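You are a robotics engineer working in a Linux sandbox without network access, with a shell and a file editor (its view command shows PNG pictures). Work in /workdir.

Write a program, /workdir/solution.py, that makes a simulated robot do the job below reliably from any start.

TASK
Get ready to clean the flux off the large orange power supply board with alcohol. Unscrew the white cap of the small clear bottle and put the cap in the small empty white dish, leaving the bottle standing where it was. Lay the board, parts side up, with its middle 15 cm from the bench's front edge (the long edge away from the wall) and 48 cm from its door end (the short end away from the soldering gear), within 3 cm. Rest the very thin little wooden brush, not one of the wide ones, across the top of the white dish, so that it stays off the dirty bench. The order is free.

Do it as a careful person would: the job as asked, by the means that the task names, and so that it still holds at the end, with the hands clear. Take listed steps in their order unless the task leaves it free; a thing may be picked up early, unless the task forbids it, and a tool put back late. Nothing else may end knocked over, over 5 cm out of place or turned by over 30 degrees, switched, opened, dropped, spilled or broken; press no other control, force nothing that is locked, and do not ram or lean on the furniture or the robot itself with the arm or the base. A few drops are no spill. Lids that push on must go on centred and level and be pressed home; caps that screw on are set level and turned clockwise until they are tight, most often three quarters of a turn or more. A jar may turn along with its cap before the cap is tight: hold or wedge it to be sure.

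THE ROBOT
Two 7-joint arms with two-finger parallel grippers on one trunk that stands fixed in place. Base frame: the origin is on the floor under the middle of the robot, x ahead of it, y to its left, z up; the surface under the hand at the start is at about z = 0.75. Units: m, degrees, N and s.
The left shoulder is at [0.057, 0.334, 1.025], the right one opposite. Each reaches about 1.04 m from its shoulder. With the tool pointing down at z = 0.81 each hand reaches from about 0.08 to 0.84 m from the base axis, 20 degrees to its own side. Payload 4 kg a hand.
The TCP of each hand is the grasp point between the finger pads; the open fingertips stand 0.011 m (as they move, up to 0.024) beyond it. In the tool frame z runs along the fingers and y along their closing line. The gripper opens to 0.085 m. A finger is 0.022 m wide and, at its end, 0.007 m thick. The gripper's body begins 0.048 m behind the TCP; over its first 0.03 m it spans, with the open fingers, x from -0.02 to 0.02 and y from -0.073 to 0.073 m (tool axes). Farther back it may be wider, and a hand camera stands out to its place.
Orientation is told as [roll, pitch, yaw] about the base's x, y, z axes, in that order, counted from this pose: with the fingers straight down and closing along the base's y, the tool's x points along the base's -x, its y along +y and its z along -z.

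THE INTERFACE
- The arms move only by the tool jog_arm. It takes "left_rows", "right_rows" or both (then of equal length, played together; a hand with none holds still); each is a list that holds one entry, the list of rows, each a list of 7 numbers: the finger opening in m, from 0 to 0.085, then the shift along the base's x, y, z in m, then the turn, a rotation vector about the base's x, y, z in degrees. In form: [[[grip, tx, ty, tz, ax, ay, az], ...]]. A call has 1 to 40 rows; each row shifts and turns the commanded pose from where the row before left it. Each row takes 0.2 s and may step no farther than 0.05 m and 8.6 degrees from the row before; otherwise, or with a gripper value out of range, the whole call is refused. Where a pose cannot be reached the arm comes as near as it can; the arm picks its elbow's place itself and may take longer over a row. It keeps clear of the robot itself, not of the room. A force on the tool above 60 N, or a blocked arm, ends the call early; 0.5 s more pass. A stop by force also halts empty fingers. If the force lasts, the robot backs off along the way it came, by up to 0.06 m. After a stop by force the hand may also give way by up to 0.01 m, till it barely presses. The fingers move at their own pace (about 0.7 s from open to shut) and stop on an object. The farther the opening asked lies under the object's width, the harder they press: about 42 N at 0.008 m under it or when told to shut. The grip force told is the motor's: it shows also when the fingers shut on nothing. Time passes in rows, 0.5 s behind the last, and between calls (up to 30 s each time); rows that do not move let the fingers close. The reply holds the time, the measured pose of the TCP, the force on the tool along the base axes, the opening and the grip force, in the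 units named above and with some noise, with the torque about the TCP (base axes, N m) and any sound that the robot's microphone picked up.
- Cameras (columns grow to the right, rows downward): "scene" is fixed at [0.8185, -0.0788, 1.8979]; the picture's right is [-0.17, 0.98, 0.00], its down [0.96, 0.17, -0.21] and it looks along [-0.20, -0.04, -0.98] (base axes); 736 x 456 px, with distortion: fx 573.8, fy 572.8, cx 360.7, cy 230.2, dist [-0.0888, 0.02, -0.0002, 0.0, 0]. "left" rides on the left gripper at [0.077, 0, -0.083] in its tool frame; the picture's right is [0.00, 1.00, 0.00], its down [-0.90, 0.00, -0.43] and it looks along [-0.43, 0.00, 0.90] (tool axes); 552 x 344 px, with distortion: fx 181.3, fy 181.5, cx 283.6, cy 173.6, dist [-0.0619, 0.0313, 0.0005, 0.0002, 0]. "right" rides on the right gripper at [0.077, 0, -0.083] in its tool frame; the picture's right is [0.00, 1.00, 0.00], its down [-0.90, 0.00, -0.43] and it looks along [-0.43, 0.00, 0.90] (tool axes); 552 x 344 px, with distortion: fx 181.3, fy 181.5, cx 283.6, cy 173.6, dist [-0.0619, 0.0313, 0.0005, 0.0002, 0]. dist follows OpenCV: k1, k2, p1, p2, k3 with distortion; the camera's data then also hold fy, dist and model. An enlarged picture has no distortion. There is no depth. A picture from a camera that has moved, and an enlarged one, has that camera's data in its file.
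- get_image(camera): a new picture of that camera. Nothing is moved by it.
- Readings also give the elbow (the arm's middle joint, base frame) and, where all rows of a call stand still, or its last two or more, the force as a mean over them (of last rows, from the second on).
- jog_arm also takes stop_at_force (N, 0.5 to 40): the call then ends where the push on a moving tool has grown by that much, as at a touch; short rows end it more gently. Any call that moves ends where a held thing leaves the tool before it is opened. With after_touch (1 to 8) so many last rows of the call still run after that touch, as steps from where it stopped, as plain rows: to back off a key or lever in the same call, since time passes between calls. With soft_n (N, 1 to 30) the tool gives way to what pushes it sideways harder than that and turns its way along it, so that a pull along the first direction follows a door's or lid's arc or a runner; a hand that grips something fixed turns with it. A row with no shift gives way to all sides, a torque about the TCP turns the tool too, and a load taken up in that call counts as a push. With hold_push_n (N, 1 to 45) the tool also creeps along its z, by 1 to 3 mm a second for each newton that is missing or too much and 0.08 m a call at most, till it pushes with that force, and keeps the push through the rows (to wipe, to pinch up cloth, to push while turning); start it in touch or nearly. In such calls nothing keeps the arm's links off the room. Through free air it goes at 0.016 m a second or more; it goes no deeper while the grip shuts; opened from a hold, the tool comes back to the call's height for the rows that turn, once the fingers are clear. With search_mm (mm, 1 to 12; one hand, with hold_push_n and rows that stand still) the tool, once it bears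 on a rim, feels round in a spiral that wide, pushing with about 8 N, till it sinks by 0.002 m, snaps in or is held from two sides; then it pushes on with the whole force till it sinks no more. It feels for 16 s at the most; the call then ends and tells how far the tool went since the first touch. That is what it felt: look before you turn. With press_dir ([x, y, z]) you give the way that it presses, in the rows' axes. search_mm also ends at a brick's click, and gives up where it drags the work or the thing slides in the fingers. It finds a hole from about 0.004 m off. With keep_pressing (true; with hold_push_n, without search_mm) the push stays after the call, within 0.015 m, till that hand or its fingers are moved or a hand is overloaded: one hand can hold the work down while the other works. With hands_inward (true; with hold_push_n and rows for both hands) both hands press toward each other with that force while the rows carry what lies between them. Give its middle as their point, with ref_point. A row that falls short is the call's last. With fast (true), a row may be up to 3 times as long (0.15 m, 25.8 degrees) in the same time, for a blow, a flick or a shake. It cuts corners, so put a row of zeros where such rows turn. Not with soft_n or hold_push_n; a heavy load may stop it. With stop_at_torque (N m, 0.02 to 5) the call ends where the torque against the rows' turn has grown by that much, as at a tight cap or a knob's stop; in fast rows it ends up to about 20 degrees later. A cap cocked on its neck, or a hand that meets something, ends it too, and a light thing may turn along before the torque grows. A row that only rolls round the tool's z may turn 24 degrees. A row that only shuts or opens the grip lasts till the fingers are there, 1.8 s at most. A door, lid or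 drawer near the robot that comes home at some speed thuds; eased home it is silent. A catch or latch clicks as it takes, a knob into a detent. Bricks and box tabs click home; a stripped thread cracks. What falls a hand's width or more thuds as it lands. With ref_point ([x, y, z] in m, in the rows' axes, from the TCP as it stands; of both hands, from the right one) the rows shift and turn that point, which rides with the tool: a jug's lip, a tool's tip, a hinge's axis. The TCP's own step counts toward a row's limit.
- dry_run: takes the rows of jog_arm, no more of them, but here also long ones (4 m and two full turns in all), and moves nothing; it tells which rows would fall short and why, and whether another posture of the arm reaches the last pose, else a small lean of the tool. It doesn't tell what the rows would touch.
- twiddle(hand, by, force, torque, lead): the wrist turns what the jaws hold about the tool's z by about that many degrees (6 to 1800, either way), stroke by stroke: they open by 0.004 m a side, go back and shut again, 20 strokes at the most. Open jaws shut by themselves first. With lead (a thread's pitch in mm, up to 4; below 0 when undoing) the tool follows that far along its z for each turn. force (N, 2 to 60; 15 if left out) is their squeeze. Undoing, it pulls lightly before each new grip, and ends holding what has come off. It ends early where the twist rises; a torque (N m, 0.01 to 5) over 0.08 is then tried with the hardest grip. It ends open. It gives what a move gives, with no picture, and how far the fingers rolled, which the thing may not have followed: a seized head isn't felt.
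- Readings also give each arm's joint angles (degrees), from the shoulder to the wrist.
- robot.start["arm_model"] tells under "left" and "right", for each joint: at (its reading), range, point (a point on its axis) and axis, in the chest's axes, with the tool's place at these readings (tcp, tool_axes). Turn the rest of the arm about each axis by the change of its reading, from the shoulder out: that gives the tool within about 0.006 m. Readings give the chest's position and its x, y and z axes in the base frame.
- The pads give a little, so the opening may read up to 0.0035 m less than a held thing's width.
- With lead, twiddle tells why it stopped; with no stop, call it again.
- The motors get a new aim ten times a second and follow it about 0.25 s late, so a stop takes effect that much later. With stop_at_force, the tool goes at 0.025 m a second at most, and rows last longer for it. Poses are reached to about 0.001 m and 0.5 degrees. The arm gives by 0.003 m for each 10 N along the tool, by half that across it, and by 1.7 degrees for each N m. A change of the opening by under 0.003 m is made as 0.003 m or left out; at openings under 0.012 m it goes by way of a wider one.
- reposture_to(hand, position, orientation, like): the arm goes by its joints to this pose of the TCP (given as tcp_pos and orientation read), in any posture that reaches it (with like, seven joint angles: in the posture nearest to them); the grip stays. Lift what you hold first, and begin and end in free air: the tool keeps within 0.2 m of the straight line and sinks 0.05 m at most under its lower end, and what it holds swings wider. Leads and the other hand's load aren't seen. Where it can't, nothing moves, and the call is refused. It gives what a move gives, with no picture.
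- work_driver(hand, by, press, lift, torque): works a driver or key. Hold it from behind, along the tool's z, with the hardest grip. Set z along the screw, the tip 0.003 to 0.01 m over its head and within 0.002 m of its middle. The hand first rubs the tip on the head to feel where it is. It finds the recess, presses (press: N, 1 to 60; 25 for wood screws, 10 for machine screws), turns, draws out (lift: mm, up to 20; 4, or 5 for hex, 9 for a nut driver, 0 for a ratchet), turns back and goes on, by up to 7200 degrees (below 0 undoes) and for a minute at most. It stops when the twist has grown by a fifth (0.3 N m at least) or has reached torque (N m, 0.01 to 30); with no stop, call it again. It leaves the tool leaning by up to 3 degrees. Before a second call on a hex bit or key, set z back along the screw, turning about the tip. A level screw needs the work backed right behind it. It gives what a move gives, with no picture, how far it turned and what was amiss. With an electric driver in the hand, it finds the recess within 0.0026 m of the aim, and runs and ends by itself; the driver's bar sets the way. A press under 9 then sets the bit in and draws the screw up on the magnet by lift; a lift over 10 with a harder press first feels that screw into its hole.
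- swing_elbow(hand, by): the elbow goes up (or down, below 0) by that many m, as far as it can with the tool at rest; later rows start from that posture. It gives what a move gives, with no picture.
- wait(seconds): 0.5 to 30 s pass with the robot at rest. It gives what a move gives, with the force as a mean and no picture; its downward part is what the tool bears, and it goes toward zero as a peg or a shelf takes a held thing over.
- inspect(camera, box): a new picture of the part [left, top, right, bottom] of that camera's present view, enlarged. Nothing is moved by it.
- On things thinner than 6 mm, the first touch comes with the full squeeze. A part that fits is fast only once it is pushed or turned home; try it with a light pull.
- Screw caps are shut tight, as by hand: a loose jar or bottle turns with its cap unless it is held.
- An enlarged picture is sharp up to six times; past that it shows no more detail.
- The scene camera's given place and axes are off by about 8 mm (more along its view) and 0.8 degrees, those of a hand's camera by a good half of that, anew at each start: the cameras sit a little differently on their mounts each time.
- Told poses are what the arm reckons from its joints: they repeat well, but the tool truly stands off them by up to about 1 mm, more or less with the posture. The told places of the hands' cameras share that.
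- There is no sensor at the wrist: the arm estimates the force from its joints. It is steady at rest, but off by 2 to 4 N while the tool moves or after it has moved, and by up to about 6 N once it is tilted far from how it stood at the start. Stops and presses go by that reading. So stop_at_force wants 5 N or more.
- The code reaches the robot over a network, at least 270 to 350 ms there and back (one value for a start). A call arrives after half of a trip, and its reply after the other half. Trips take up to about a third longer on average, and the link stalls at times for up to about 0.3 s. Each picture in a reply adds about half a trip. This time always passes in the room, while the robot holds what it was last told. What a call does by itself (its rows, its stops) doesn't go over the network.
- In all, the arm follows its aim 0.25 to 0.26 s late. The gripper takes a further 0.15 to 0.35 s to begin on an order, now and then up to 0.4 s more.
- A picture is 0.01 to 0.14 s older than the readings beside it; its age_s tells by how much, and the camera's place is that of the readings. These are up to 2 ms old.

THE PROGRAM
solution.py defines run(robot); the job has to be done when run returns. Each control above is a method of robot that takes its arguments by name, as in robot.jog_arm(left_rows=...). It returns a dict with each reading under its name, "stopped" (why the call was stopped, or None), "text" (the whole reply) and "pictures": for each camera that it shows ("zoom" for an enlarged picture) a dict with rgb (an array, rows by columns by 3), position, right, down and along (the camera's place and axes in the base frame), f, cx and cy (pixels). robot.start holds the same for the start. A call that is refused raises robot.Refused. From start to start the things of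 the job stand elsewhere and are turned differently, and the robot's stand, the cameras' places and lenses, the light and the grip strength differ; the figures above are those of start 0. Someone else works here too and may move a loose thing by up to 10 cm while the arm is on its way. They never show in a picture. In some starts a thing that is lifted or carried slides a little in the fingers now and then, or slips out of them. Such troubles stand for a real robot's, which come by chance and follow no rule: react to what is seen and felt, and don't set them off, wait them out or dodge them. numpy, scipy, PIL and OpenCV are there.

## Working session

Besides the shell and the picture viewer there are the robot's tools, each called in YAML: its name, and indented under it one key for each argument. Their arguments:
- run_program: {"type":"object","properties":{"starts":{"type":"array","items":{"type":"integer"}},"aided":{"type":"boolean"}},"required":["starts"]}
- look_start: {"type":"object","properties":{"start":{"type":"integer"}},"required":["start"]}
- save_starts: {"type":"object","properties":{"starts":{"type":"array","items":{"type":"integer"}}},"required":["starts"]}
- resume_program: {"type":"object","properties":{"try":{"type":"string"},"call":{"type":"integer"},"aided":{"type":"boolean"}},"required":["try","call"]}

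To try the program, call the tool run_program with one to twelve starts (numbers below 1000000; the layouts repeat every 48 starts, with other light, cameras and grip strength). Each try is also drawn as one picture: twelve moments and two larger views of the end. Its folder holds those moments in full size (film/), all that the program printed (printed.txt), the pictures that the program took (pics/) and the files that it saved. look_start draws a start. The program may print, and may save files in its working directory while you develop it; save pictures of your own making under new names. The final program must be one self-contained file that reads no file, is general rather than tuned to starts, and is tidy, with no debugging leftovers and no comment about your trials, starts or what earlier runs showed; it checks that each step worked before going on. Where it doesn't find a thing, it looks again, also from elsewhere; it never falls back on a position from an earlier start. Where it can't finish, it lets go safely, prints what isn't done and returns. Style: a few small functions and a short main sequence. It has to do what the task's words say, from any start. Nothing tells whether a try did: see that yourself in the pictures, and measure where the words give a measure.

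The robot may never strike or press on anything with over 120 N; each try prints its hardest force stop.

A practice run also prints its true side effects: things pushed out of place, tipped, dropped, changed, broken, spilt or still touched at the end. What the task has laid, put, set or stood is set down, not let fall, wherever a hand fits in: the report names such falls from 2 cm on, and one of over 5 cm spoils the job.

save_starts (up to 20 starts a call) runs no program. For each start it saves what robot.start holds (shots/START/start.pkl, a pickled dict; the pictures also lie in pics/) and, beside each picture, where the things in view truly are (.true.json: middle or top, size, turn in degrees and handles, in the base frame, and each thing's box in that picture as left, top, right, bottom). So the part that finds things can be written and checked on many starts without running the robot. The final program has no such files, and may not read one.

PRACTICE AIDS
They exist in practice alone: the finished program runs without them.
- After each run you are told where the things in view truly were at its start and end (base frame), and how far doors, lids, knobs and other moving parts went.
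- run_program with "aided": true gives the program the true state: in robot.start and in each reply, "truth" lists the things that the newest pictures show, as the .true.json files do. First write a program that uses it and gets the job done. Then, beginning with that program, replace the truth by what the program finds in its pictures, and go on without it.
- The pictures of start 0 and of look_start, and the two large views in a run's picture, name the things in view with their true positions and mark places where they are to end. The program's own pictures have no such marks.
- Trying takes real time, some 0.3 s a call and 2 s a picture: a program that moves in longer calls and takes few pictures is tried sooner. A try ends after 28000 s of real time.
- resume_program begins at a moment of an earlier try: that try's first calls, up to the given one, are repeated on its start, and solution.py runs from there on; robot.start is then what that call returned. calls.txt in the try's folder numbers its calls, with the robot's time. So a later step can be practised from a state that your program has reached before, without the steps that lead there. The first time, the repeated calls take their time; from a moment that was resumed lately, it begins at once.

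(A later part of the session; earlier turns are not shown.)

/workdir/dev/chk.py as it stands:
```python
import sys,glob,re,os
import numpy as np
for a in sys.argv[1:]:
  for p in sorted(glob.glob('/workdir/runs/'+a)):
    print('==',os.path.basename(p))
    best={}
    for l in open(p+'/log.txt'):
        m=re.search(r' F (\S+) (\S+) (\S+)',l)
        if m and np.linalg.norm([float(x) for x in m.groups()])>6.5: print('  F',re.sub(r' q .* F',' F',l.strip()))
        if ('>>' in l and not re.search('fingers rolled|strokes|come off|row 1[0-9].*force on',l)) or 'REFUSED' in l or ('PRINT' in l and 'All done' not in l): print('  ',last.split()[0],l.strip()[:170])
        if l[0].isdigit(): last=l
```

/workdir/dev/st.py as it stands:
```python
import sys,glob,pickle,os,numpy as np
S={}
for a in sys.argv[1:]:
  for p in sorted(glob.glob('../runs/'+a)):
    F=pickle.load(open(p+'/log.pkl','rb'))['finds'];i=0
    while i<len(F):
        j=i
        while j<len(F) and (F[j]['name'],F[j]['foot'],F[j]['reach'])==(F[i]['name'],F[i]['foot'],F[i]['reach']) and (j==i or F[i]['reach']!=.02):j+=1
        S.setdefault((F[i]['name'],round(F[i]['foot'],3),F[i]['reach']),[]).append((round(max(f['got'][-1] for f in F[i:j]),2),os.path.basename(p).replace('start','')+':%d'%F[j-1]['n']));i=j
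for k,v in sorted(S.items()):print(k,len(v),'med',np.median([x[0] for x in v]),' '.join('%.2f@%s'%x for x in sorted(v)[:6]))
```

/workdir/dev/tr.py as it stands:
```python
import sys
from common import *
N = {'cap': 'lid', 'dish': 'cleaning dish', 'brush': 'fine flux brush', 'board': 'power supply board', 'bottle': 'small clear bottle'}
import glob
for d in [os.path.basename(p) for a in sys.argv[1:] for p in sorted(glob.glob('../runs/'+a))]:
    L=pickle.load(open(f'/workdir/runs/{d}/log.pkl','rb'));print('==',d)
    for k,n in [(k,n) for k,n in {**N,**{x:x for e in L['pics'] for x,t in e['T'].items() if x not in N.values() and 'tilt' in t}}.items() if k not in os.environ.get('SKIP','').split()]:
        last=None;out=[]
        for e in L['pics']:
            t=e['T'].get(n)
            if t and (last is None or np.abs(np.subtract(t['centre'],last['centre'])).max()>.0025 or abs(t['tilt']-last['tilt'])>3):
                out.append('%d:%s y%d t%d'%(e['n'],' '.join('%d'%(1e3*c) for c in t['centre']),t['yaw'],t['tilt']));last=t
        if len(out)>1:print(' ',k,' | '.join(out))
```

run_program:
  starts: [63,67,77,75,70]
  aided: true

```text
start 63: the program ran to its end; ended at 389 s after 148 calls; force stops 0; side effects: none; picture: runs/015_start63/film.png
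truly, at the start (base frame, m): small clear bottle middle [0.6, 0.0, 0.78], turned -90.0 degrees; cleaning dish middle [0.647, 0.213, 0.76], turned 23.0 degrees; power supply board middle [0.809, -0.146, 0.761], turned 90.0 degrees; workbench front top [0.57, -0.22, 0.75], turned -90.0 degrees; fine flux brush middle [0.513, 0.182, 0.753], turned 149.0 degrees; lid middle [0.6, 0.0, 0.808], turned -90.0 degrees
truly, at the end (base frame, m): small clear bottle middle [0.6, 0.0, 0.78], turned -90.0 degrees; cleaning dish middle [0.647, 0.212, 0.76], turned 23.0 degrees; power supply board middle [0.603, -0.178, 0.761], turned 90.0 degrees; workbench front top [0.57, -0.22, 0.75], turned -90.0 degrees; fine flux brush middle [0.643, 0.208, 0.773], turned -157.0 degrees; soldering iron middle [0.817, -0.705, 0.789], turned 0.0 degrees; iron stand middle [0.829, -0.705, 0.779], turned -90.0 degrees; solder reel middle [0.786, -0.778, 0.761], turned 0.0 degrees; player top cover middle [0.887, -0.47, 0.765], turned -95.0 degrees; large cross screwdriver middle [0.824, -0.424, 0.795], turned -178.0 degrees; white vape middle [0.934, -0.502, 0.791], turned -76.0 degrees; brass wool tip cleaner middle [0.89, -0.778, 0.763], turned -90.0 degrees; iron cord middle [0.79, -0.872, 0.755]; player front panel middle [0.872, -0.378, 0.789], turned -5.0 degrees
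truly, parts that move: narrow ribbon cable turns from -12 (shut) to 80 (open) degrees: 2 at the start, 2 to 2 on the way, 2 at the end; volume shaft turns from 0 (shut) to 270 (open) degrees: 0 at the start, 0 to 0 on the way, 0 at the end; wide ribbon cable turns from -12 (shut) to 80 (open) degrees: -0 at the start, -0 to -0 on the way, -0 at the end; tweezers leg turns from 0 (shut) to 4 (open) degrees: -0 at the start, -0 to -0 on the way, -0 at the end
SHIFT [0.054 0.014]
SHIFT [-0.085 -0.027]
All done.

start 67: the program ran to its end; ended at 388 s after 134 calls; force stops 0; side effects: none; picture: runs/015_start67/film.png
truly, at the start (base frame, m): small clear bottle middle [0.6, 0.05, 0.78], turned -90.0 degrees; cleaning dish middle [0.711, 0.233, 0.76], turned -12.0 degrees; power supply board middle [0.889, 0.002, 0.761], turned 90.0 degrees; workbench front top [0.57, -0.17, 0.75], turned -90.0 degrees; fine flux brush middle [0.591, 0.108, 0.753], turned -22.0 degrees; lid middle [0.6, 0.05, 0.808], turned -90.0 degrees
truly, at the end (base frame, m): small clear bottle middle [0.601, 0.049, 0.78], turned -90.0 degrees; cleaning dish middle [0.711, 0.232, 0.76], turned -12.0 degrees; power supply board middle [0.602, -0.128, 0.761], turned 90.0 degrees; workbench front top [0.57, -0.17, 0.75], turned -90.0 degrees; fine flux brush middle [0.715, 0.23, 0.773], turned -14.0 degrees; soldering iron middle [0.817, -0.655, 0.789], turned 0.0 degrees; solder reel middle [0.786, -0.728, 0.761], turned 0.0 degrees; iron stand middle [0.829, -0.655, 0.779], turned -90.0 degrees; iron cord middle [0.79, -0.822, 0.755]; brass wool tip cleaner middle [0.89, -0.728, 0.763], turned -90.0 degrees; player top cover middle [0.887, -0.42, 0.765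], turned -95.0 degrees; white vape middle [0.934, -0.452, 0.791], turned -76.0 degrees; large cross screwdriver middle [0.824, -0.374, 0.795], turned -178.0 degrees
truly, parts that move: narrow ribbon cable turns from -12 (shut) to 80 (open) degrees: 2 at the start, 2 to 2 on the way, 2 at the end; wide ribbon cable turns from -12 (shut) to 80 (open) degrees: -0 at the start, -0 to -0 on the way, -0 at the end; volume shaft turns from 0 (shut) to 270 (open) degrees: 0 at the start, 0 to 0 on the way, 0 at the end; tweezers leg turns from 0 (shut) to 4 (open) degrees: -0 at the start, -0 to -0 on the way, -0 at the end; meter dial turns from 0 (shut) to 180 (open) degrees: 90 at the start, 90 to 90 on the way, 90 at the end
SHIFT [-0.075  0.049]
SHIFT [ 0.038 -0.058]
All done.

start 77: the program ran to its end; ended at 508 s after 188 calls; force stops 0; side effects: none; picture: runs/015_start77/film.png
truly, at the start (base frame, m): small clear bottle middle [0.6, 0.05, 0.78], turned -90.0 degrees; cleaning dish middle [0.488, 0.157, 0.76], turned -34.0 degrees; power supply board middle [0.788, -0.114, 0.761], turned 90.0 degrees; workbench front top [0.57, -0.17, 0.75], turned -90.0 degrees; fine flux brush middle [0.637, 0.194, 0.753], turned 27.0 degrees; lid middle [0.6, 0.05, 0.808], turned -90.0 degrees
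truly, at the end (base frame, m): small clear bottle middle [0.6, 0.05, 0.78], turned -90.0 degrees; cleaning dish middle [0.488, 0.158, 0.76], turned -35.0 degrees; power supply board middle [0.6, -0.126, 0.761], turned 90.0 degrees; workbench front top [0.57, -0.17, 0.75], turned -90.0 degrees; fine flux brush middle [0.495, 0.155, 0.773], turned -35.0 degrees; soldering iron middle [0.817, -0.655, 0.789], turned 0.0 degrees; solder reel middle [0.786, -0.728, 0.761], turned 0.0 degrees; iron stand middle [0.829, -0.655, 0.779], turned -90.0 degrees; iron cord middle [0.79, -0.822, 0.755]; brass wool tip cleaner middle [0.89, -0.728, 0.763], turned -90.0 degrees; player top cover middle [0.887, -0.42, 0.765], turned -95.0 degrees; white vape middle [0.934, -0.452, 0.791], turned -76.0 degrees; large cross screwdriver middle [0.824, -0.374, 0.795], turned -178.0 degrees
truly, parts that move: narrow ribbon cable turns from -12 (shut) to 80 (open) degrees: 2 at the start, 2 to 2 on the way, 2 at the end; wide ribbon cable turns from -12 (shut) to 80 (open) degrees: -0 at the start, -0 to -0 on the way, -0 at the end; volume shaft turns from 0 (shut) to 270 (open) degrees: 0 at the start, 0 to 0 on the way, 0 at the end; disc tray slides from 0 (shut) to 90 (open) mm: 0 at the start, 0 to 0 on the way, 0 at the end; tweezers leg turns from 0 (shut) to 4 (open) degrees: -0 at the start, -0 to -0 on the way, -0 at the end; meter dial turns from 0 (shut) to 180 (open) degrees: 90 at the start, 90 to 90 on the way, 90 at the end
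SHIFT [ 0.058 -0.065]
While resting the brush across the dish: the brush is not where the survey showed it
SHIFT [0.012 0.061]
While resting the brush across the dish: stopped in row 5 (left hand): the held thing left the tool; the commanded pose is now the measured one
SHIFT [ 0.077 -0.012]
All done.

start 75: the program ran to its end; ended at 401 s after 143 calls; force stops 0; side effects: none; picture: runs/015_start75/film.png
truly, at the start (base frame, m): small clear bottle middle [0.65, 0.05, 0.78], turned -90.0 degrees; cleaning dish middle [0.787, -0.093, 0.76], turned -88.0 degrees; power supply board middle [0.928, -0.013, 0.761], turned 90.0 degrees; workbench front top [0.62, -0.17, 0.75], turned -90.0 degrees; fine flux brush middle [0.739, 0.144, 0.753], turned 135.0 degrees; lid middle [0.65, 0.05, 0.808], turned -90.0 degrees
truly, at the end (base frame, m): small clear bottle middle [0.649, 0.05, 0.78], turned -90.0 degrees; cleaning dish middle [0.787, -0.094, 0.76], turned -88.0 degrees; power supply board middle [0.651, -0.126, 0.761], turned 90.0 degrees; workbench front top [0.62, -0.17, 0.75], turned -90.0 degrees; fine flux brush middle [0.779, -0.093, 0.773], turned 178.0 degrees; soldering iron middle [0.867, -0.655, 0.789], turned 0.0 degrees; solder reel middle [0.836, -0.728, 0.761], turned 0.0 degrees; iron stand middle [0.879, -0.655, 0.779], turned -90.0 degrees; iron cord middle [0.84, -0.822, 0.755]; brass wool tip cleaner middle [0.94, -0.728, 0.763], turned -90.0 degrees
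truly, parts that move: narrow ribbon cable turns from -12 (shut) to 80 (open) degrees: 2 at the start, 2 to 2 on the way, 2 at the end; wide ribbon cable turns from -12 (shut) to 80 (open) degrees: -0 at the start, -0 to -0 on the way, -0 at the end; volume shaft turns from 0 (shut) to 270 (open) degrees: 0 at the start, 0 to 0 on the way, 0 at the end; tweezers leg turns from 0 (shut) to 4 (open) degrees: -0 at the start, -0 to -0 on the way, -0 at the end
SHIFT [ 0.08  -0.046]
SHIFT [-0.026  0.067]
All done.

start 70: the program ran to its end; ended at 386 s after 142 calls; force stops 0; side effects: none; picture: runs/015_start70/film.png
truly, at the start (base frame, m): small clear bottle middle [0.65, 0.1, 0.78], turned -90.0 degrees; cleaning dish middle [0.53, 0.183, 0.76], turned -82.0 degrees; power supply board middle [0.9, 0.071, 0.761], turned 90.0 degrees; workbench front top [0.62, -0.12, 0.75], turned -90.0 degrees; fine flux brush middle [0.618, 0.24, 0.753], turned 70.0 degrees; lid middle [0.65, 0.1, 0.808], turned -90.0 degrees
truly, at the end (base frame, m): small clear bottle middle [0.65, 0.1, 0.78], turned -90.0 degrees; cleaning dish middle [0.53, 0.183, 0.76], turned -82.0 degrees; power supply board middle [0.652, -0.08, 0.761], turned 90.0 degrees; workbench front top [0.62, -0.12, 0.75], turned -90.0 degrees; fine flux brush middle [0.537, 0.183, 0.773], turned 9.0 degrees; soldering iron middle [0.867, -0.605, 0.789], turned 0.0 degrees; solder reel middle [0.836, -0.678, 0.761], turned 0.0 degrees; iron stand middle [0.879, -0.605, 0.779], turned -90.0 degrees; iron cord middle [0.84, -0.772, 0.755]; brass wool tip cleaner middle [0.94, -0.678, 0.763], turned -90.0 degrees; desoldering pump middle [0.62, -0.941, 0.759], turned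 -90.0 degrees
truly, parts that move: narrow ribbon cable turns from -12 (shut) to 80 (open) degrees: 2 at the start, 2 to 2 on the way, 2 at the end; tweezers leg turns from 0 (shut) to 4 (open) degrees: -0 at the start, -0 to -0 on the way, -0 at the end; wide ribbon cable turns from -12 (shut) to 80 (open) degrees: -0 at the start, -0 to -0 on the way, -0 at the end; volume shaft turns from 0 (shut) to 270 (open) degrees: 0 at the start, 0 to 0 on the way, 0 at the end; meter dial turns from 0 (shut) to 180 (open) degrees: 90 at the start, 90 to 90 on the way, 90 at the end
SHIFT [ 0.065 -0.045]
SHIFT [0.068 0.017]
All done.
```

```bash
cd /workdir/dev && python chk.py '015*' | cut -c1-80 | grep -vE "PRINT|=="; python st.py '015*' | grep -E "corner|loose|topp|0.12|'cap'"; SKIP="brush board" python tr.py '015*' | grep -E "cap|bottle|dish|twee"; grep -h "find dish.*0.12 " ../runs/015_start63/log.txt | sed 's/foot.*yaw//'; awk 'length>120{print FILENAME": "FNR}' main.py; wc -l main.py
```

```text
   131 >> stopped in row 8 (right hand): the force on the tool changed by as muc
  F 132 jog_ r t354 [0.59, -0.167, 0.7658] h-0.0 l10.1 r-0.1 F 1 -3 7 g0.0307/31
  F 33 repo r t106 [0.5555, -0.0237, 0.8897] h59.9 l71.1 r-0.1 F -2 -2 -6 g0.085
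  F 50 jog_ r t160 [0.5501, -0.041, 0.8136] h59.8 l71.0 r-0.1 F -3 -1 -6 g0.0488
  F 52 jog_ r t165 [0.5995, -0.3317, 0.9709] h17.4 l60.5 r-0.1 F -1 -3 -6 g0.085
   109 >> stopped in row 5 (left hand): the held thing left the tool; the comman
('cap', 0.803, 0.02) 20 med 0.895 0.72@015_67:43 0.73@015_70:41 0.73@015_75:43 0.74@015_77:43 0.78@015_70:43 0.79@015_63:43
('cap', 0.803, 0.27) 5 med 0.9 0.73@015_70:31 0.85@015_67:31 0.90@015_63:31 0.94@015_75:31 0.94@015_77:31
('corner', 0.75, 0.27) 5 med 0.84 0.72@015_63:31 0.83@015_67:31 0.84@015_77:31 0.90@015_75:31 0.94@015_70:31
('dish', 0.75, 0.12) 10 med 0.86 0.67@015_70:96 0.72@015_67:58 0.73@015_77:64 0.76@015_70:59 0.84@015_75:65 0.88@015_77:142
('loose cap', 0.75, 0.27) 5 med 0.51 0.48@015_67:75 0.49@015_75:82 0.51@015_77:81 0.54@015_63:82 0.55@015_70:76
('loose cap', 0.754, 0.02) 20 med 0.225 0.00@015_67:73 0.00@015_67:75 0.00@015_70:71 0.00@015_70:76 0.00@015_75:75 0.00@015_75:77
('toppled cap', 0.75, 0.27) 5 med 0.06 0.02@015_77:81 0.04@015_67:75 0.06@015_75:82 0.21@015_70:76 0.22@015_63:82
  cap 4:600 0 808 y-90 t0 | 56:664 209 790 y107 t0 | 59:536 167 792 y102 t1 | 62:675 222 795 y101 t2 | 65:610 197 795 y101 t2 | 75:648 211 759 y101 t0
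  cap 4:600 50 808 y-90 t0 | 56:594 288 791 y73 t0 | 58:592 260 791 y72 t0 | 68:709 232 759 y71 t0
  cap 4:650 100 808 y-90 t0 | 56:555 129 792 y95 t0 | 59:541 166 792 y92 t1 | 69:529 181 759 y91 t0
  cap 4:650 50 808 y-90 t0 | 56:830 -136 799 y77 t50 | 59:751 -121 799 y77 t50 | 62:819 -92 797 y90 t35 | 65:749 -96 799 y90 t35 | 77:795 -92 759 y89 t0
  cap 4:600 50 808 y-90 t0 | 56:513 115 792 y51 t0 | 59:491 160 793 y51 t0 | 61:512 141 792 y51 t0 | 64:491 180 792 y51 t0 | 74:488 159 759 y50 t0
   find dish pic 56  22 score 0.65 err [ 0.2 -0.6]
   find dish pic 59  23 score 0.48 err [-0.3 -1.1]
   find dish pic 62  21 score 0.51 err [-0.8 -0.1]
   find dish pic 65  23 score 0.94 err [ 0.2 -0.6]
   find dish pic 93  2 score 0.33 err [-152.7   44.1]
   find dish pic 95  21 score 0.26 err [-126.2  -94.9]
   find dish pic 98  23 score 0.95 err [ 0.8 -0.4]
   find dish pic 101  23 score 0.90 err [ 0.8 -0.9]
main.py: 667
691 main.py
```

```bash
cd /workdir/dev && cat build.sh && wc -l main.py && sed -n 1,360p main.py
```

```text
#!/bin/bash
# build.sh spy [extra] | final
cd /workdir/dev
if [ "$1" = final ]; then grep -v '#DEV' main.py > ../solution.py
else (grep -v '#DEV' main.py; cat spy.py $2) > ../solution.py; fi
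cd .. && python -B -c "import solution"
691 main.py
"""Uncaps the bottle, rests the fine brush across the dish and lays the power supply board ready.

The hands' cameras survey the bench before and after every step, and a step is repeated until a
survey shows it done. A pose is [x, y, z, heading, lean]: the place of the fingertips, the direction
in which the hand's camera stands out, and the angle by which the fingers lean that way.
"""
from collections import namedtuple
from copy import copy
from itertools import product

import cv2
import numpy as np
from numpy.linalg import norm
from scipy.optimize import least_squares
from scipy.spatial.transform import Rotation

BENCH = 0.75
DISH_FLOOR = BENCH + 0.004
RIM = BENCH + 0.02                  # top of the dish
NECK = BENCH + 0.053                # lower edge of the cap on its bottle
LOW = BENCH + 0.037                 # things are carried at this height
FREE_AIR = BENCH + 0.14
BOARD_MIDDLE = (-0.0113, -0.0036)   # from the transformer, by which the board is found and held
BOARD_PLACE = (0.15, -0.48)         # from the corner of the front edge and the door end
TIP = 0.024                         # from the TCP to the fingertips
WRIST = 0.334                       # from the wrist's centre to the fingertips
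ARM = 0.725                         # the farthest that the wrist is sent from the shoulder
CAP_TILT = 52                       # a cap that is set down at a steeper tilt topples
LEANS = range(0, 70, 5)
WIDE = 0.085
TRIES = 5

Shape = namedtuple("Shape", "size yaws cell least parts")
Part = namedtuple("Part", "weight tint height outline")
Thing = namedtuple("Thing", "kind xy yaw foot score")


class Setback(Exception):
    """A step did not go as planned."""


# ---------------------------------------------------------------- geometry

def unit(degrees):
    return np.stack([np.cos(np.radians(degrees)), np.sin(np.radians(degrees))], -1)


def wrapped(degrees, period=360):
    return (degrees + period / 2) % period - period / 2


def turned(points, degrees):
    return np.asarray(points) @ [unit(degrees), unit(degrees + 90)]


def axes(pose):
    return Rotation.from_euler("ZY", [pose[3], -pose[4]], degrees=True).as_matrix() * [1, -1, -1]


def backed(pose, distance):
    return pose - distance * np.r_[axes(pose)[:, 2], 0, 0]


def raised(pose, z):
    return np.r_[pose[:2], max(pose[2], z), pose[3:]]


def pinch(xy, z, heading, lean):
    """The pose whose fingertips meet over xy with their lowest corner at z."""
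    shift = 0.011 * np.sin(np.radians(lean))
    return np.r_[xy + shift * unit(heading), z + shift, wrapped(heading), lean]


def outline(corners, count=40):
    """Evenly spaced points along a polygon, and the direction to the left of its way at each."""
    loop = np.vstack([corners, corners[:1]])
    lengths = np.r_[0, np.cumsum(norm(np.diff(loop, axis=0), axis=1))]
    marks = (np.arange(count) + 0.5) * lengths[-1] / count
    before, after = (np.transpose([np.interp(marks + step, lengths, c) for c in loop.T]) for step in (-1e-4, 1e-4))
    return np.array([(before + after) / 2, turned(after - before, 90) / 2e-4])


def rounded(length, width, radius, centre=(0, 0)):
    around = unit(np.arange(2.5, 360, 5))
    return outline(radius * around + np.sign(around) * (np.array([length, width]) / 2 - radius) + centre)


def rod(*sections):
    """The outline of a rod along x, from its (x, radius) sections."""
    return outline(np.vstack([np.multiply(sections, [1, -1]), sections[::-1]]))


DISC = outline(0.009 * unit(np.arange(0, 360, 5)))
HOLE = outline(0.0052 * unit(np.arange(360, 0, -5)))
SHAPES = {
    "corner": Shape((0.3, 0.3, 0), range(-12, 13, 4), 0.003, 0.68, [
        Part(1, "grey", 0, outline([(0.2, 0), (0, 0), (0, -0.2), (0.2, -0.2)], 80)[:, :40])]),
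    "board": Shape((0.156, 0.081, 0.024), range(0, 360, 4), 0.0015, 0.52, [
        Part(0.5, "green", 0.021, rounded(0.02, 0.013, 0.002)),
        Part(0.5, "tan", 0.003, rounded(0.133, 0.074, 0.001, BOARD_MIDDLE))]),
    "dish": Shape((0.06, 0.06, 0.02), range(0, 90, 4), 0.0015, 0.66, [
        Part(1, "white", 0.02, rounded(0.06, 0.06, 0.013))]),
    "brush": Shape((0.11, 0.005, 0.005), range(0, 360, 4), 0.001, 0.6, [
        Part(0.55, "tan", 0.003, rod((-0.046, 0.0013), (-0.025, 0.0022), (-0.003, 0.0027), (0.016, 0.0025))),
        Part(0.15, "tan", 0.003, np.array([[(-0.046, 0), (0.016, 0)], [(1, 0), (-1, 0)]])),
        Part(0.3, "white", 0.003, rod((0.016, 0.0021), (0.044, 0.0016)))]),
    "bottle": Shape((0.029, 0.029, 0.063), [0], 0.001, 0.68, [
        Part(0.5, "white", 0.051, DISC), Part(0.5, "white", 0.051, HOLE)]),
    "cap": Shape((0.018, 0.018, 0.01), [0], 0.001, 0.63, [
        Part(1, "white", 0.01, DISC), Part(-0.7, "white", 0.01, HOLE)]),
    "loose cap": Shape((0.018, 0.018, 0.01), [0], 0.001, 0.7, [
        Part(1, "white", 0.01, DISC)]),
    "toppled cap": Shape((0.018, 0.01, 0.018), range(0, 180, 6), 0.001, 0.55, [
        Part(1, "white", 0.012, rounded(0.018, 0.011, 0.003))]),
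}


# ---------------------------------------------------------------- seeing

class View:
    """A picture with its camera; mount is the error of the camera's mount (shift, turn)."""

    def __init__(self, picture, mount=(0,) * 6):
        told = np.column_stack([picture[k] for k in ("right", "down", "along")])
        self.rgb = picture["rgb"].astype(np.float32)
        self.size = np.array(self.rgb.shape[1::-1])
        self.axes = told @ Rotation.from_rotvec(mount[3:]).as_matrix()
        self.place = picture["position"] + told @ mount[:3]
        self.focus = np.array([picture["f"], picture.get("fy", picture["f"])])
        self.middle = np.array([picture["cx"], picture["cy"]])
        self.dist = np.array(picture.get("dist", np.zeros(5)), float)

    def pixels(self, points):
        seen = (np.asarray(points) - self.place) @ self.axes
        x, y = np.moveaxis(seen[..., :2] / np.maximum(seen[..., 2:], 1e-3), -1, 0)
        k1, k2, p1, p2, k3 = self.dist
        r = x * x + y * y
        bend = 1 + r * (k1 + r * (k2 + r * k3)) + 2 * p1 * y + 2 * p2 * x
        return np.stack([x * bend + p2 * r, y * bend + p1 * r], -1) * self.focus + self.middle

    def bench_points(self, pixels):
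        flat = ((pixels - self.middle) / self.focus).reshape(-1, 1, 2)
        flat = cv2.undistortPoints(flat, np.eye(3), self.dist)[:, 0]
        rays = np.c_[flat, np.ones(len(flat))] @ self.axes.T
        return self.place[:2] + rays[:, :2] * (BENCH - self.place[2]) / rays[:, 2:]

    def from_above(self, corner, cells, cell, z):
        """A square map of the plane at height z, with rows along x, and which cells are in view."""
        x, y = np.meshgrid(*(c + cell * np.arange(cells) for c in corner), indexing="ij")
        grid = self.pixels(np.stack([x, y, np.full_like(x, z)], -1)).clip(-1e4, 1e4).astype(np.float32)
        inside = ((grid >= 1) & (grid <= self.size - 2)).all(-1)
        return cv2.remap(self.rgb, grid, None, cv2.INTER_LINEAR, borderMode=cv2.BORDER_REPLICATE), inside


def blur(image, sigma):
    return cv2.GaussianBlur(image, (0, 0), sigma)


def bench_matches(views, centre, cell=0.001, patch=25, reach=50):
    """Pairs of pixels at which two views show the same spot of the bench's mottled top."""
    corner, maps, pairs = centre - 250 * cell, [], []
    for view in views:
        rgb, inside = view.from_above(corner, 500, cell, BENCH)
        grey = np.log(rgb.mean(-1) + 10)
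        maps.append(np.tanh(8 * (blur(grey, 1.5) - blur(grey, 8))) * inside)
    for i, j in product(range(reach, 500 - reach, patch), repeat=2):
        part = maps[0][i - patch:i + patch, j - patch:j + patch]
        fit = cv2.matchTemplate(maps[1][i - reach:i + reach, j - reach:j + reach], part, cv2.TM_CCOEFF_NORMED)
        if part.all() and fit.max() > 0.7:
            cells = np.array([i, j]) + [(0, 0), np.add(np.unravel_index(fit.argmax(), fit.shape), patch - reach)]
            pairs.append([view.pixels([*(corner + cell * at), BENCH]) for view, at in zip(views, cells)])
    return np.array(pairs)


def mount_error(pictures, centre):
    """The error of a camera's mount that makes its pictures of the bench agree."""
    links = [(a, b, bench_matches([View(a), View(b)], centre)) for n, a in enumerate(pictures) for b in pictures[:n]]

    def gaps(mount):
        apart = [View(a, mount).bench_points(pairs[:, 0]) - View(b, mount).bench_points(pairs[:, 1])
                 for a, b, pairs in links if len(pairs)]
        return np.concatenate(apart + [0.1 * mount], axis=None)

    mount = np.zeros(6)
    for scale in (0.005, 0.001):
        mount = least_squares(gaps, mount, loss="cauchy", f_scale=scale, x_scale=0.005).x
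    return mount


def tinted(rgb, tint):
    """How bright each cell is, how free of the floor's olive, or how strongly it shows a colour."""
    r, g, b = np.moveaxis(rgb, -1, 0)
    total = r + g + b + 40
    if tint == "white":
        return total / 400
    if tint == "grey":
        return 4 + 20 * (b - g) / total
    colour = (np.minimum(g, 3 * r - 2 * g) - b if tint == "tan" else g - np.maximum(r, b)) / (total + 400)
    return (18 * (colour - np.median(colour).clip(-0.015, 0.015)) - 0.2).clip(0)


def in_the_open(view, points, avoid):
    """Which points of the bench are seen neither in nor behind the things to avoid."""
    points = np.insert(points, 2, BENCH, axis=1)
    sight = (view.place - points) / (view.place[2] - BENCH)
    return np.all([clearance(points + z * sight, avoid) > 0.004 for z in (0, 0.025, 0.05)], axis=0)


def best_fit(view, kind, foot, centre, reach, cell, yaws, avoid=()):
    """The place and turn at which a shape's outlines agree best with the edges in a view."""
    shape = SHAPES[kind]
    margin = round(0.7 * max(shape.size) / cell)
    cells = 2 * (round(reach / cell) + margin) + 1
    corner, layers, edges = centre - cells // 2 * cell, [], []
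    for part in shape.parts:
        rgb, inside = view.from_above(corner, cells, cell, foot + part.height)
        layer = tinted(blur(rgb, 1), part.tint)
        slope = np.array(np.gradient(layer)) * inside
        layers.append(layer * inside)
        edges.append((slope / np.hypot(norm(slope, axis=0), 0.025)).reshape(2, -1))
    places = np.argwhere(layers[0][margin:-margin, margin:-margin] > 0.2) + margin
    places = places[in_the_open(view, corner + cell * places, avoid)]
    index, best = places @ [cells, 1], Thing(kind, centre, 0, foot, 0)
    full = np.zeros((cells, cells)) #DEV
    for yaw in yaws:
        score = np.zeros(len(places), np.float32)
        for part, (along_x, along_y) in zip(shape.parts, edges):
            points, inward = turned(part.outline, yaw).astype(np.float32)
            for offset, (x, y) in zip(np.rint(points / cell).astype(int) @ [cells, 1], inward):
                match = along_x[index + offset] * x + along_y[index + offset] * y
                # Glare and shade can reverse an edge, so a reversed one still counts for something.
                score += np.square(match * match * match) * (0.7 + 0.3 * match) * (part.weight / len(points))
        full.flat[index] = np.maximum(full.flat[index], score) #DEV
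        if score.max(initial=0) > best.score:
            best = Thing(kind, corner + cell * places[score.argmax()], yaw, foot, float(score.max()))
    best_fit.full = corner, cell, full #DEV
    return best


def find(view, kind, foot, centre, reach, avoid=()):
    """The best match for a thing whose foot is at that height, within reach of a point."""
    shape = SHAPES[kind]
    rough = best_fit(view, kind, foot, centre, reach, shape.cell, shape.yaws, avoid)
    find.full = best_fit.full #DEV
    yaws = rough.yaw + np.arange(-3, 4) if len(shape.yaws) > 1 else [0]
    return best_fit(view, kind, foot, rough.xy, 0.004, shape.cell / 3, yaws)._replace(score=rough.score)


def best_of(matches, least=0):
    return max((match for match in matches if match and match.score > least), key=lambda m: m.score, default=None)


def search(views, kind, foot, avoid=()):
    """The best match in any of the views, or None if it is not convincing."""
    matches = [find(view, kind, foot, view.bench_points(view.size / 2)[0], 0.27, avoid) for view in views]
    return best_of(matches, SHAPES[kind].least)


def confirm(views, kind, foot, xy, reach, avoid=()):
    """Like search, but near where the thing is expected: the smaller the reach, the weaker a match will do."""
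    return best_of([find(view, kind, foot, xy, reach, avoid) for view in views], 0.38 + 1.5 * reach)


def loose_cap(views, earlier_views, dish, avoid):
    """The cap in the dish or on the bench. On its side it looks like much else, so only changes count then."""
    changes = [copy(view) for view in views[:len(earlier_views)]]
    for view, earlier in zip(changes, earlier_views):
        view.rgb = (view.rgb - cv2.dilate(cv2.resize(earlier.rgb, view.size), np.ones((11, 11)))).clip(0)
    return best_of([confirm(views, "loose cap", DISH_FLOOR, dish.xy, 0.02),
                    search(views, "loose cap", BENCH, [dish, *avoid]),
                    search(changes, "toppled cap", BENCH, [dish, *avoid])])


# ---------------------------------------------------------------- the hands

class Hand:
    def __init__(self, robot, name):
        self.robot, self.name = robot, name
        self.side = 1 if name == "left" else -1
        self.shoulder = np.array([0.06, 0.33 * self.side, 1.025])
        self.aside = np.array([0.65, 0.62 * self.side, BENCH + 0.3, 25 * self.side, 50])
        self.reply = robot.start
        self.pose = self.measured()
        self.opening = WIDE
        self.load = np.empty((0, 3))    # points on what is carried, in tool axes from the fingertips
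        self.tried = []
        self.mount = None
        camera, (tcp, frame) = robot.start["pictures"][name], self.tool()
        self.lens = View({**camera, "position": (camera["position"] - tcp) @ frame,
                          **{k: camera[k] @ frame for k in ("right", "down", "along")}})

    def width(self):
        return self.reply[f"{self.name}_grip_width"]

    def holds(self):
        return self.opening == 0 and self.width() > 0.0015

    def check_load(self):
        if not self.holds():
            raise Setback(f"the {self.name} hand lost its load")

    def tool(self):
        turn = Rotation.from_euler("xyz", self.reply[f"{self.name}_orientation"], degrees=True)
        return np.array(self.reply[f"{self.name}_tcp_pos"]), turn.as_matrix() * [-1, 1, -1]

    def measured(self):
        tcp, frame = self.tool()
        heading, _, lean = Rotation.from_matrix(frame * [1, -1, -1]).as_euler("ZXY", degrees=True)
        return np.r_[tcp + TIP * frame[:, 2], heading, -lean]

    def bearing(self, point):
        return float(np.degrees(np.arctan2(*(point[:2] - self.shoulder[:2])[::-1])))

    def within_reach(self, pose):
        """The pose, drawn level toward the shoulder as far as the arm's length requires."""
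        wrist = backed(pose, WRIST)[:3] - self.shoulder
        excess = max(1 - np.sqrt(ARM ** 2 - wrist[2] ** 2) / norm(wrist[:2]), 0)
        return pose - np.r_[excess * wrist[:2], 0, 0, 0]

    def jog(self, goal, step=0.03, **options):
        """Go straight toward a pose; tell by how much it was missed, a degree counting as a millimetre."""
        way = goal - self.pose
        count = min(int(max(norm(way[:3]) / step, norm(way[3:]) / 7)) + 1, 40)
        path = [(backed(pose, TIP)[:3], axes(pose)) for pose in np.linspace(self.pose, goal, count + 1)]
        rows = [np.r_[self.opening, b - a, Rotation.from_matrix(to @ since.T).as_rotvec(degrees=True)].tolist()
                for (a, since), (b, to) in zip(path, path[1:])]
        self.reply = self.robot.jog_arm(**{f"{self.name}_rows": [rows]}, **options)
        missed = norm(wrapped(self.measured() - goal) * [1, 1, 1, 0.001, 0.001])
        self.pose = self.measured() if self.reply["stopped"] or missed > 0.004 else goal
        return missed

    def move(self, goal, step=0.03):
        if self.jog(goal, step) > 0.01 or self.reply["stopped"]:
            raise Setback(self.reply["stopped"] or f"the {self.name} hand did not get where it was sent")

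    def feel(self, goal, slack=0.005):
        """Go slowly toward a pose and stop at a touch, which may come up to slack before it."""
        missed = self.jog(goal, 0.003, stop_at_force=6)
        if missed > 0.003:
            missed = self.jog(goal, 0.003, stop_at_force=8)
        if missed > slack:
            raise Setback(f"the {self.name} hand met something too early")

    def travel(self, goal):
        """Go through free air to a pose, ending with the elbow up and the wrist unwound."""
        try:
            self.reply = self.robot.reposture_to(
                hand=self.name, position=backed(goal, TIP)[:3].tolist(),
                orientation=Rotation.from_matrix(axes(goal) * [-1, 1, -1]).as_euler("xyz", degrees=True).tolist(),
                like=[-self.bearing(backed(goal, WRIST)), 45, 0, 80, 0, 20, 0])
            self.pose = self.measured() if self.reply["stopped"] else goal
        except self.robot.Refused:
            self.jog(goal)

    def park(self):
        if not np.allclose(self.pose, self.aside):
            self.travel(self.aside)

    def jaws(self, opening):
        self.opening = min(opening, WIDE)
```

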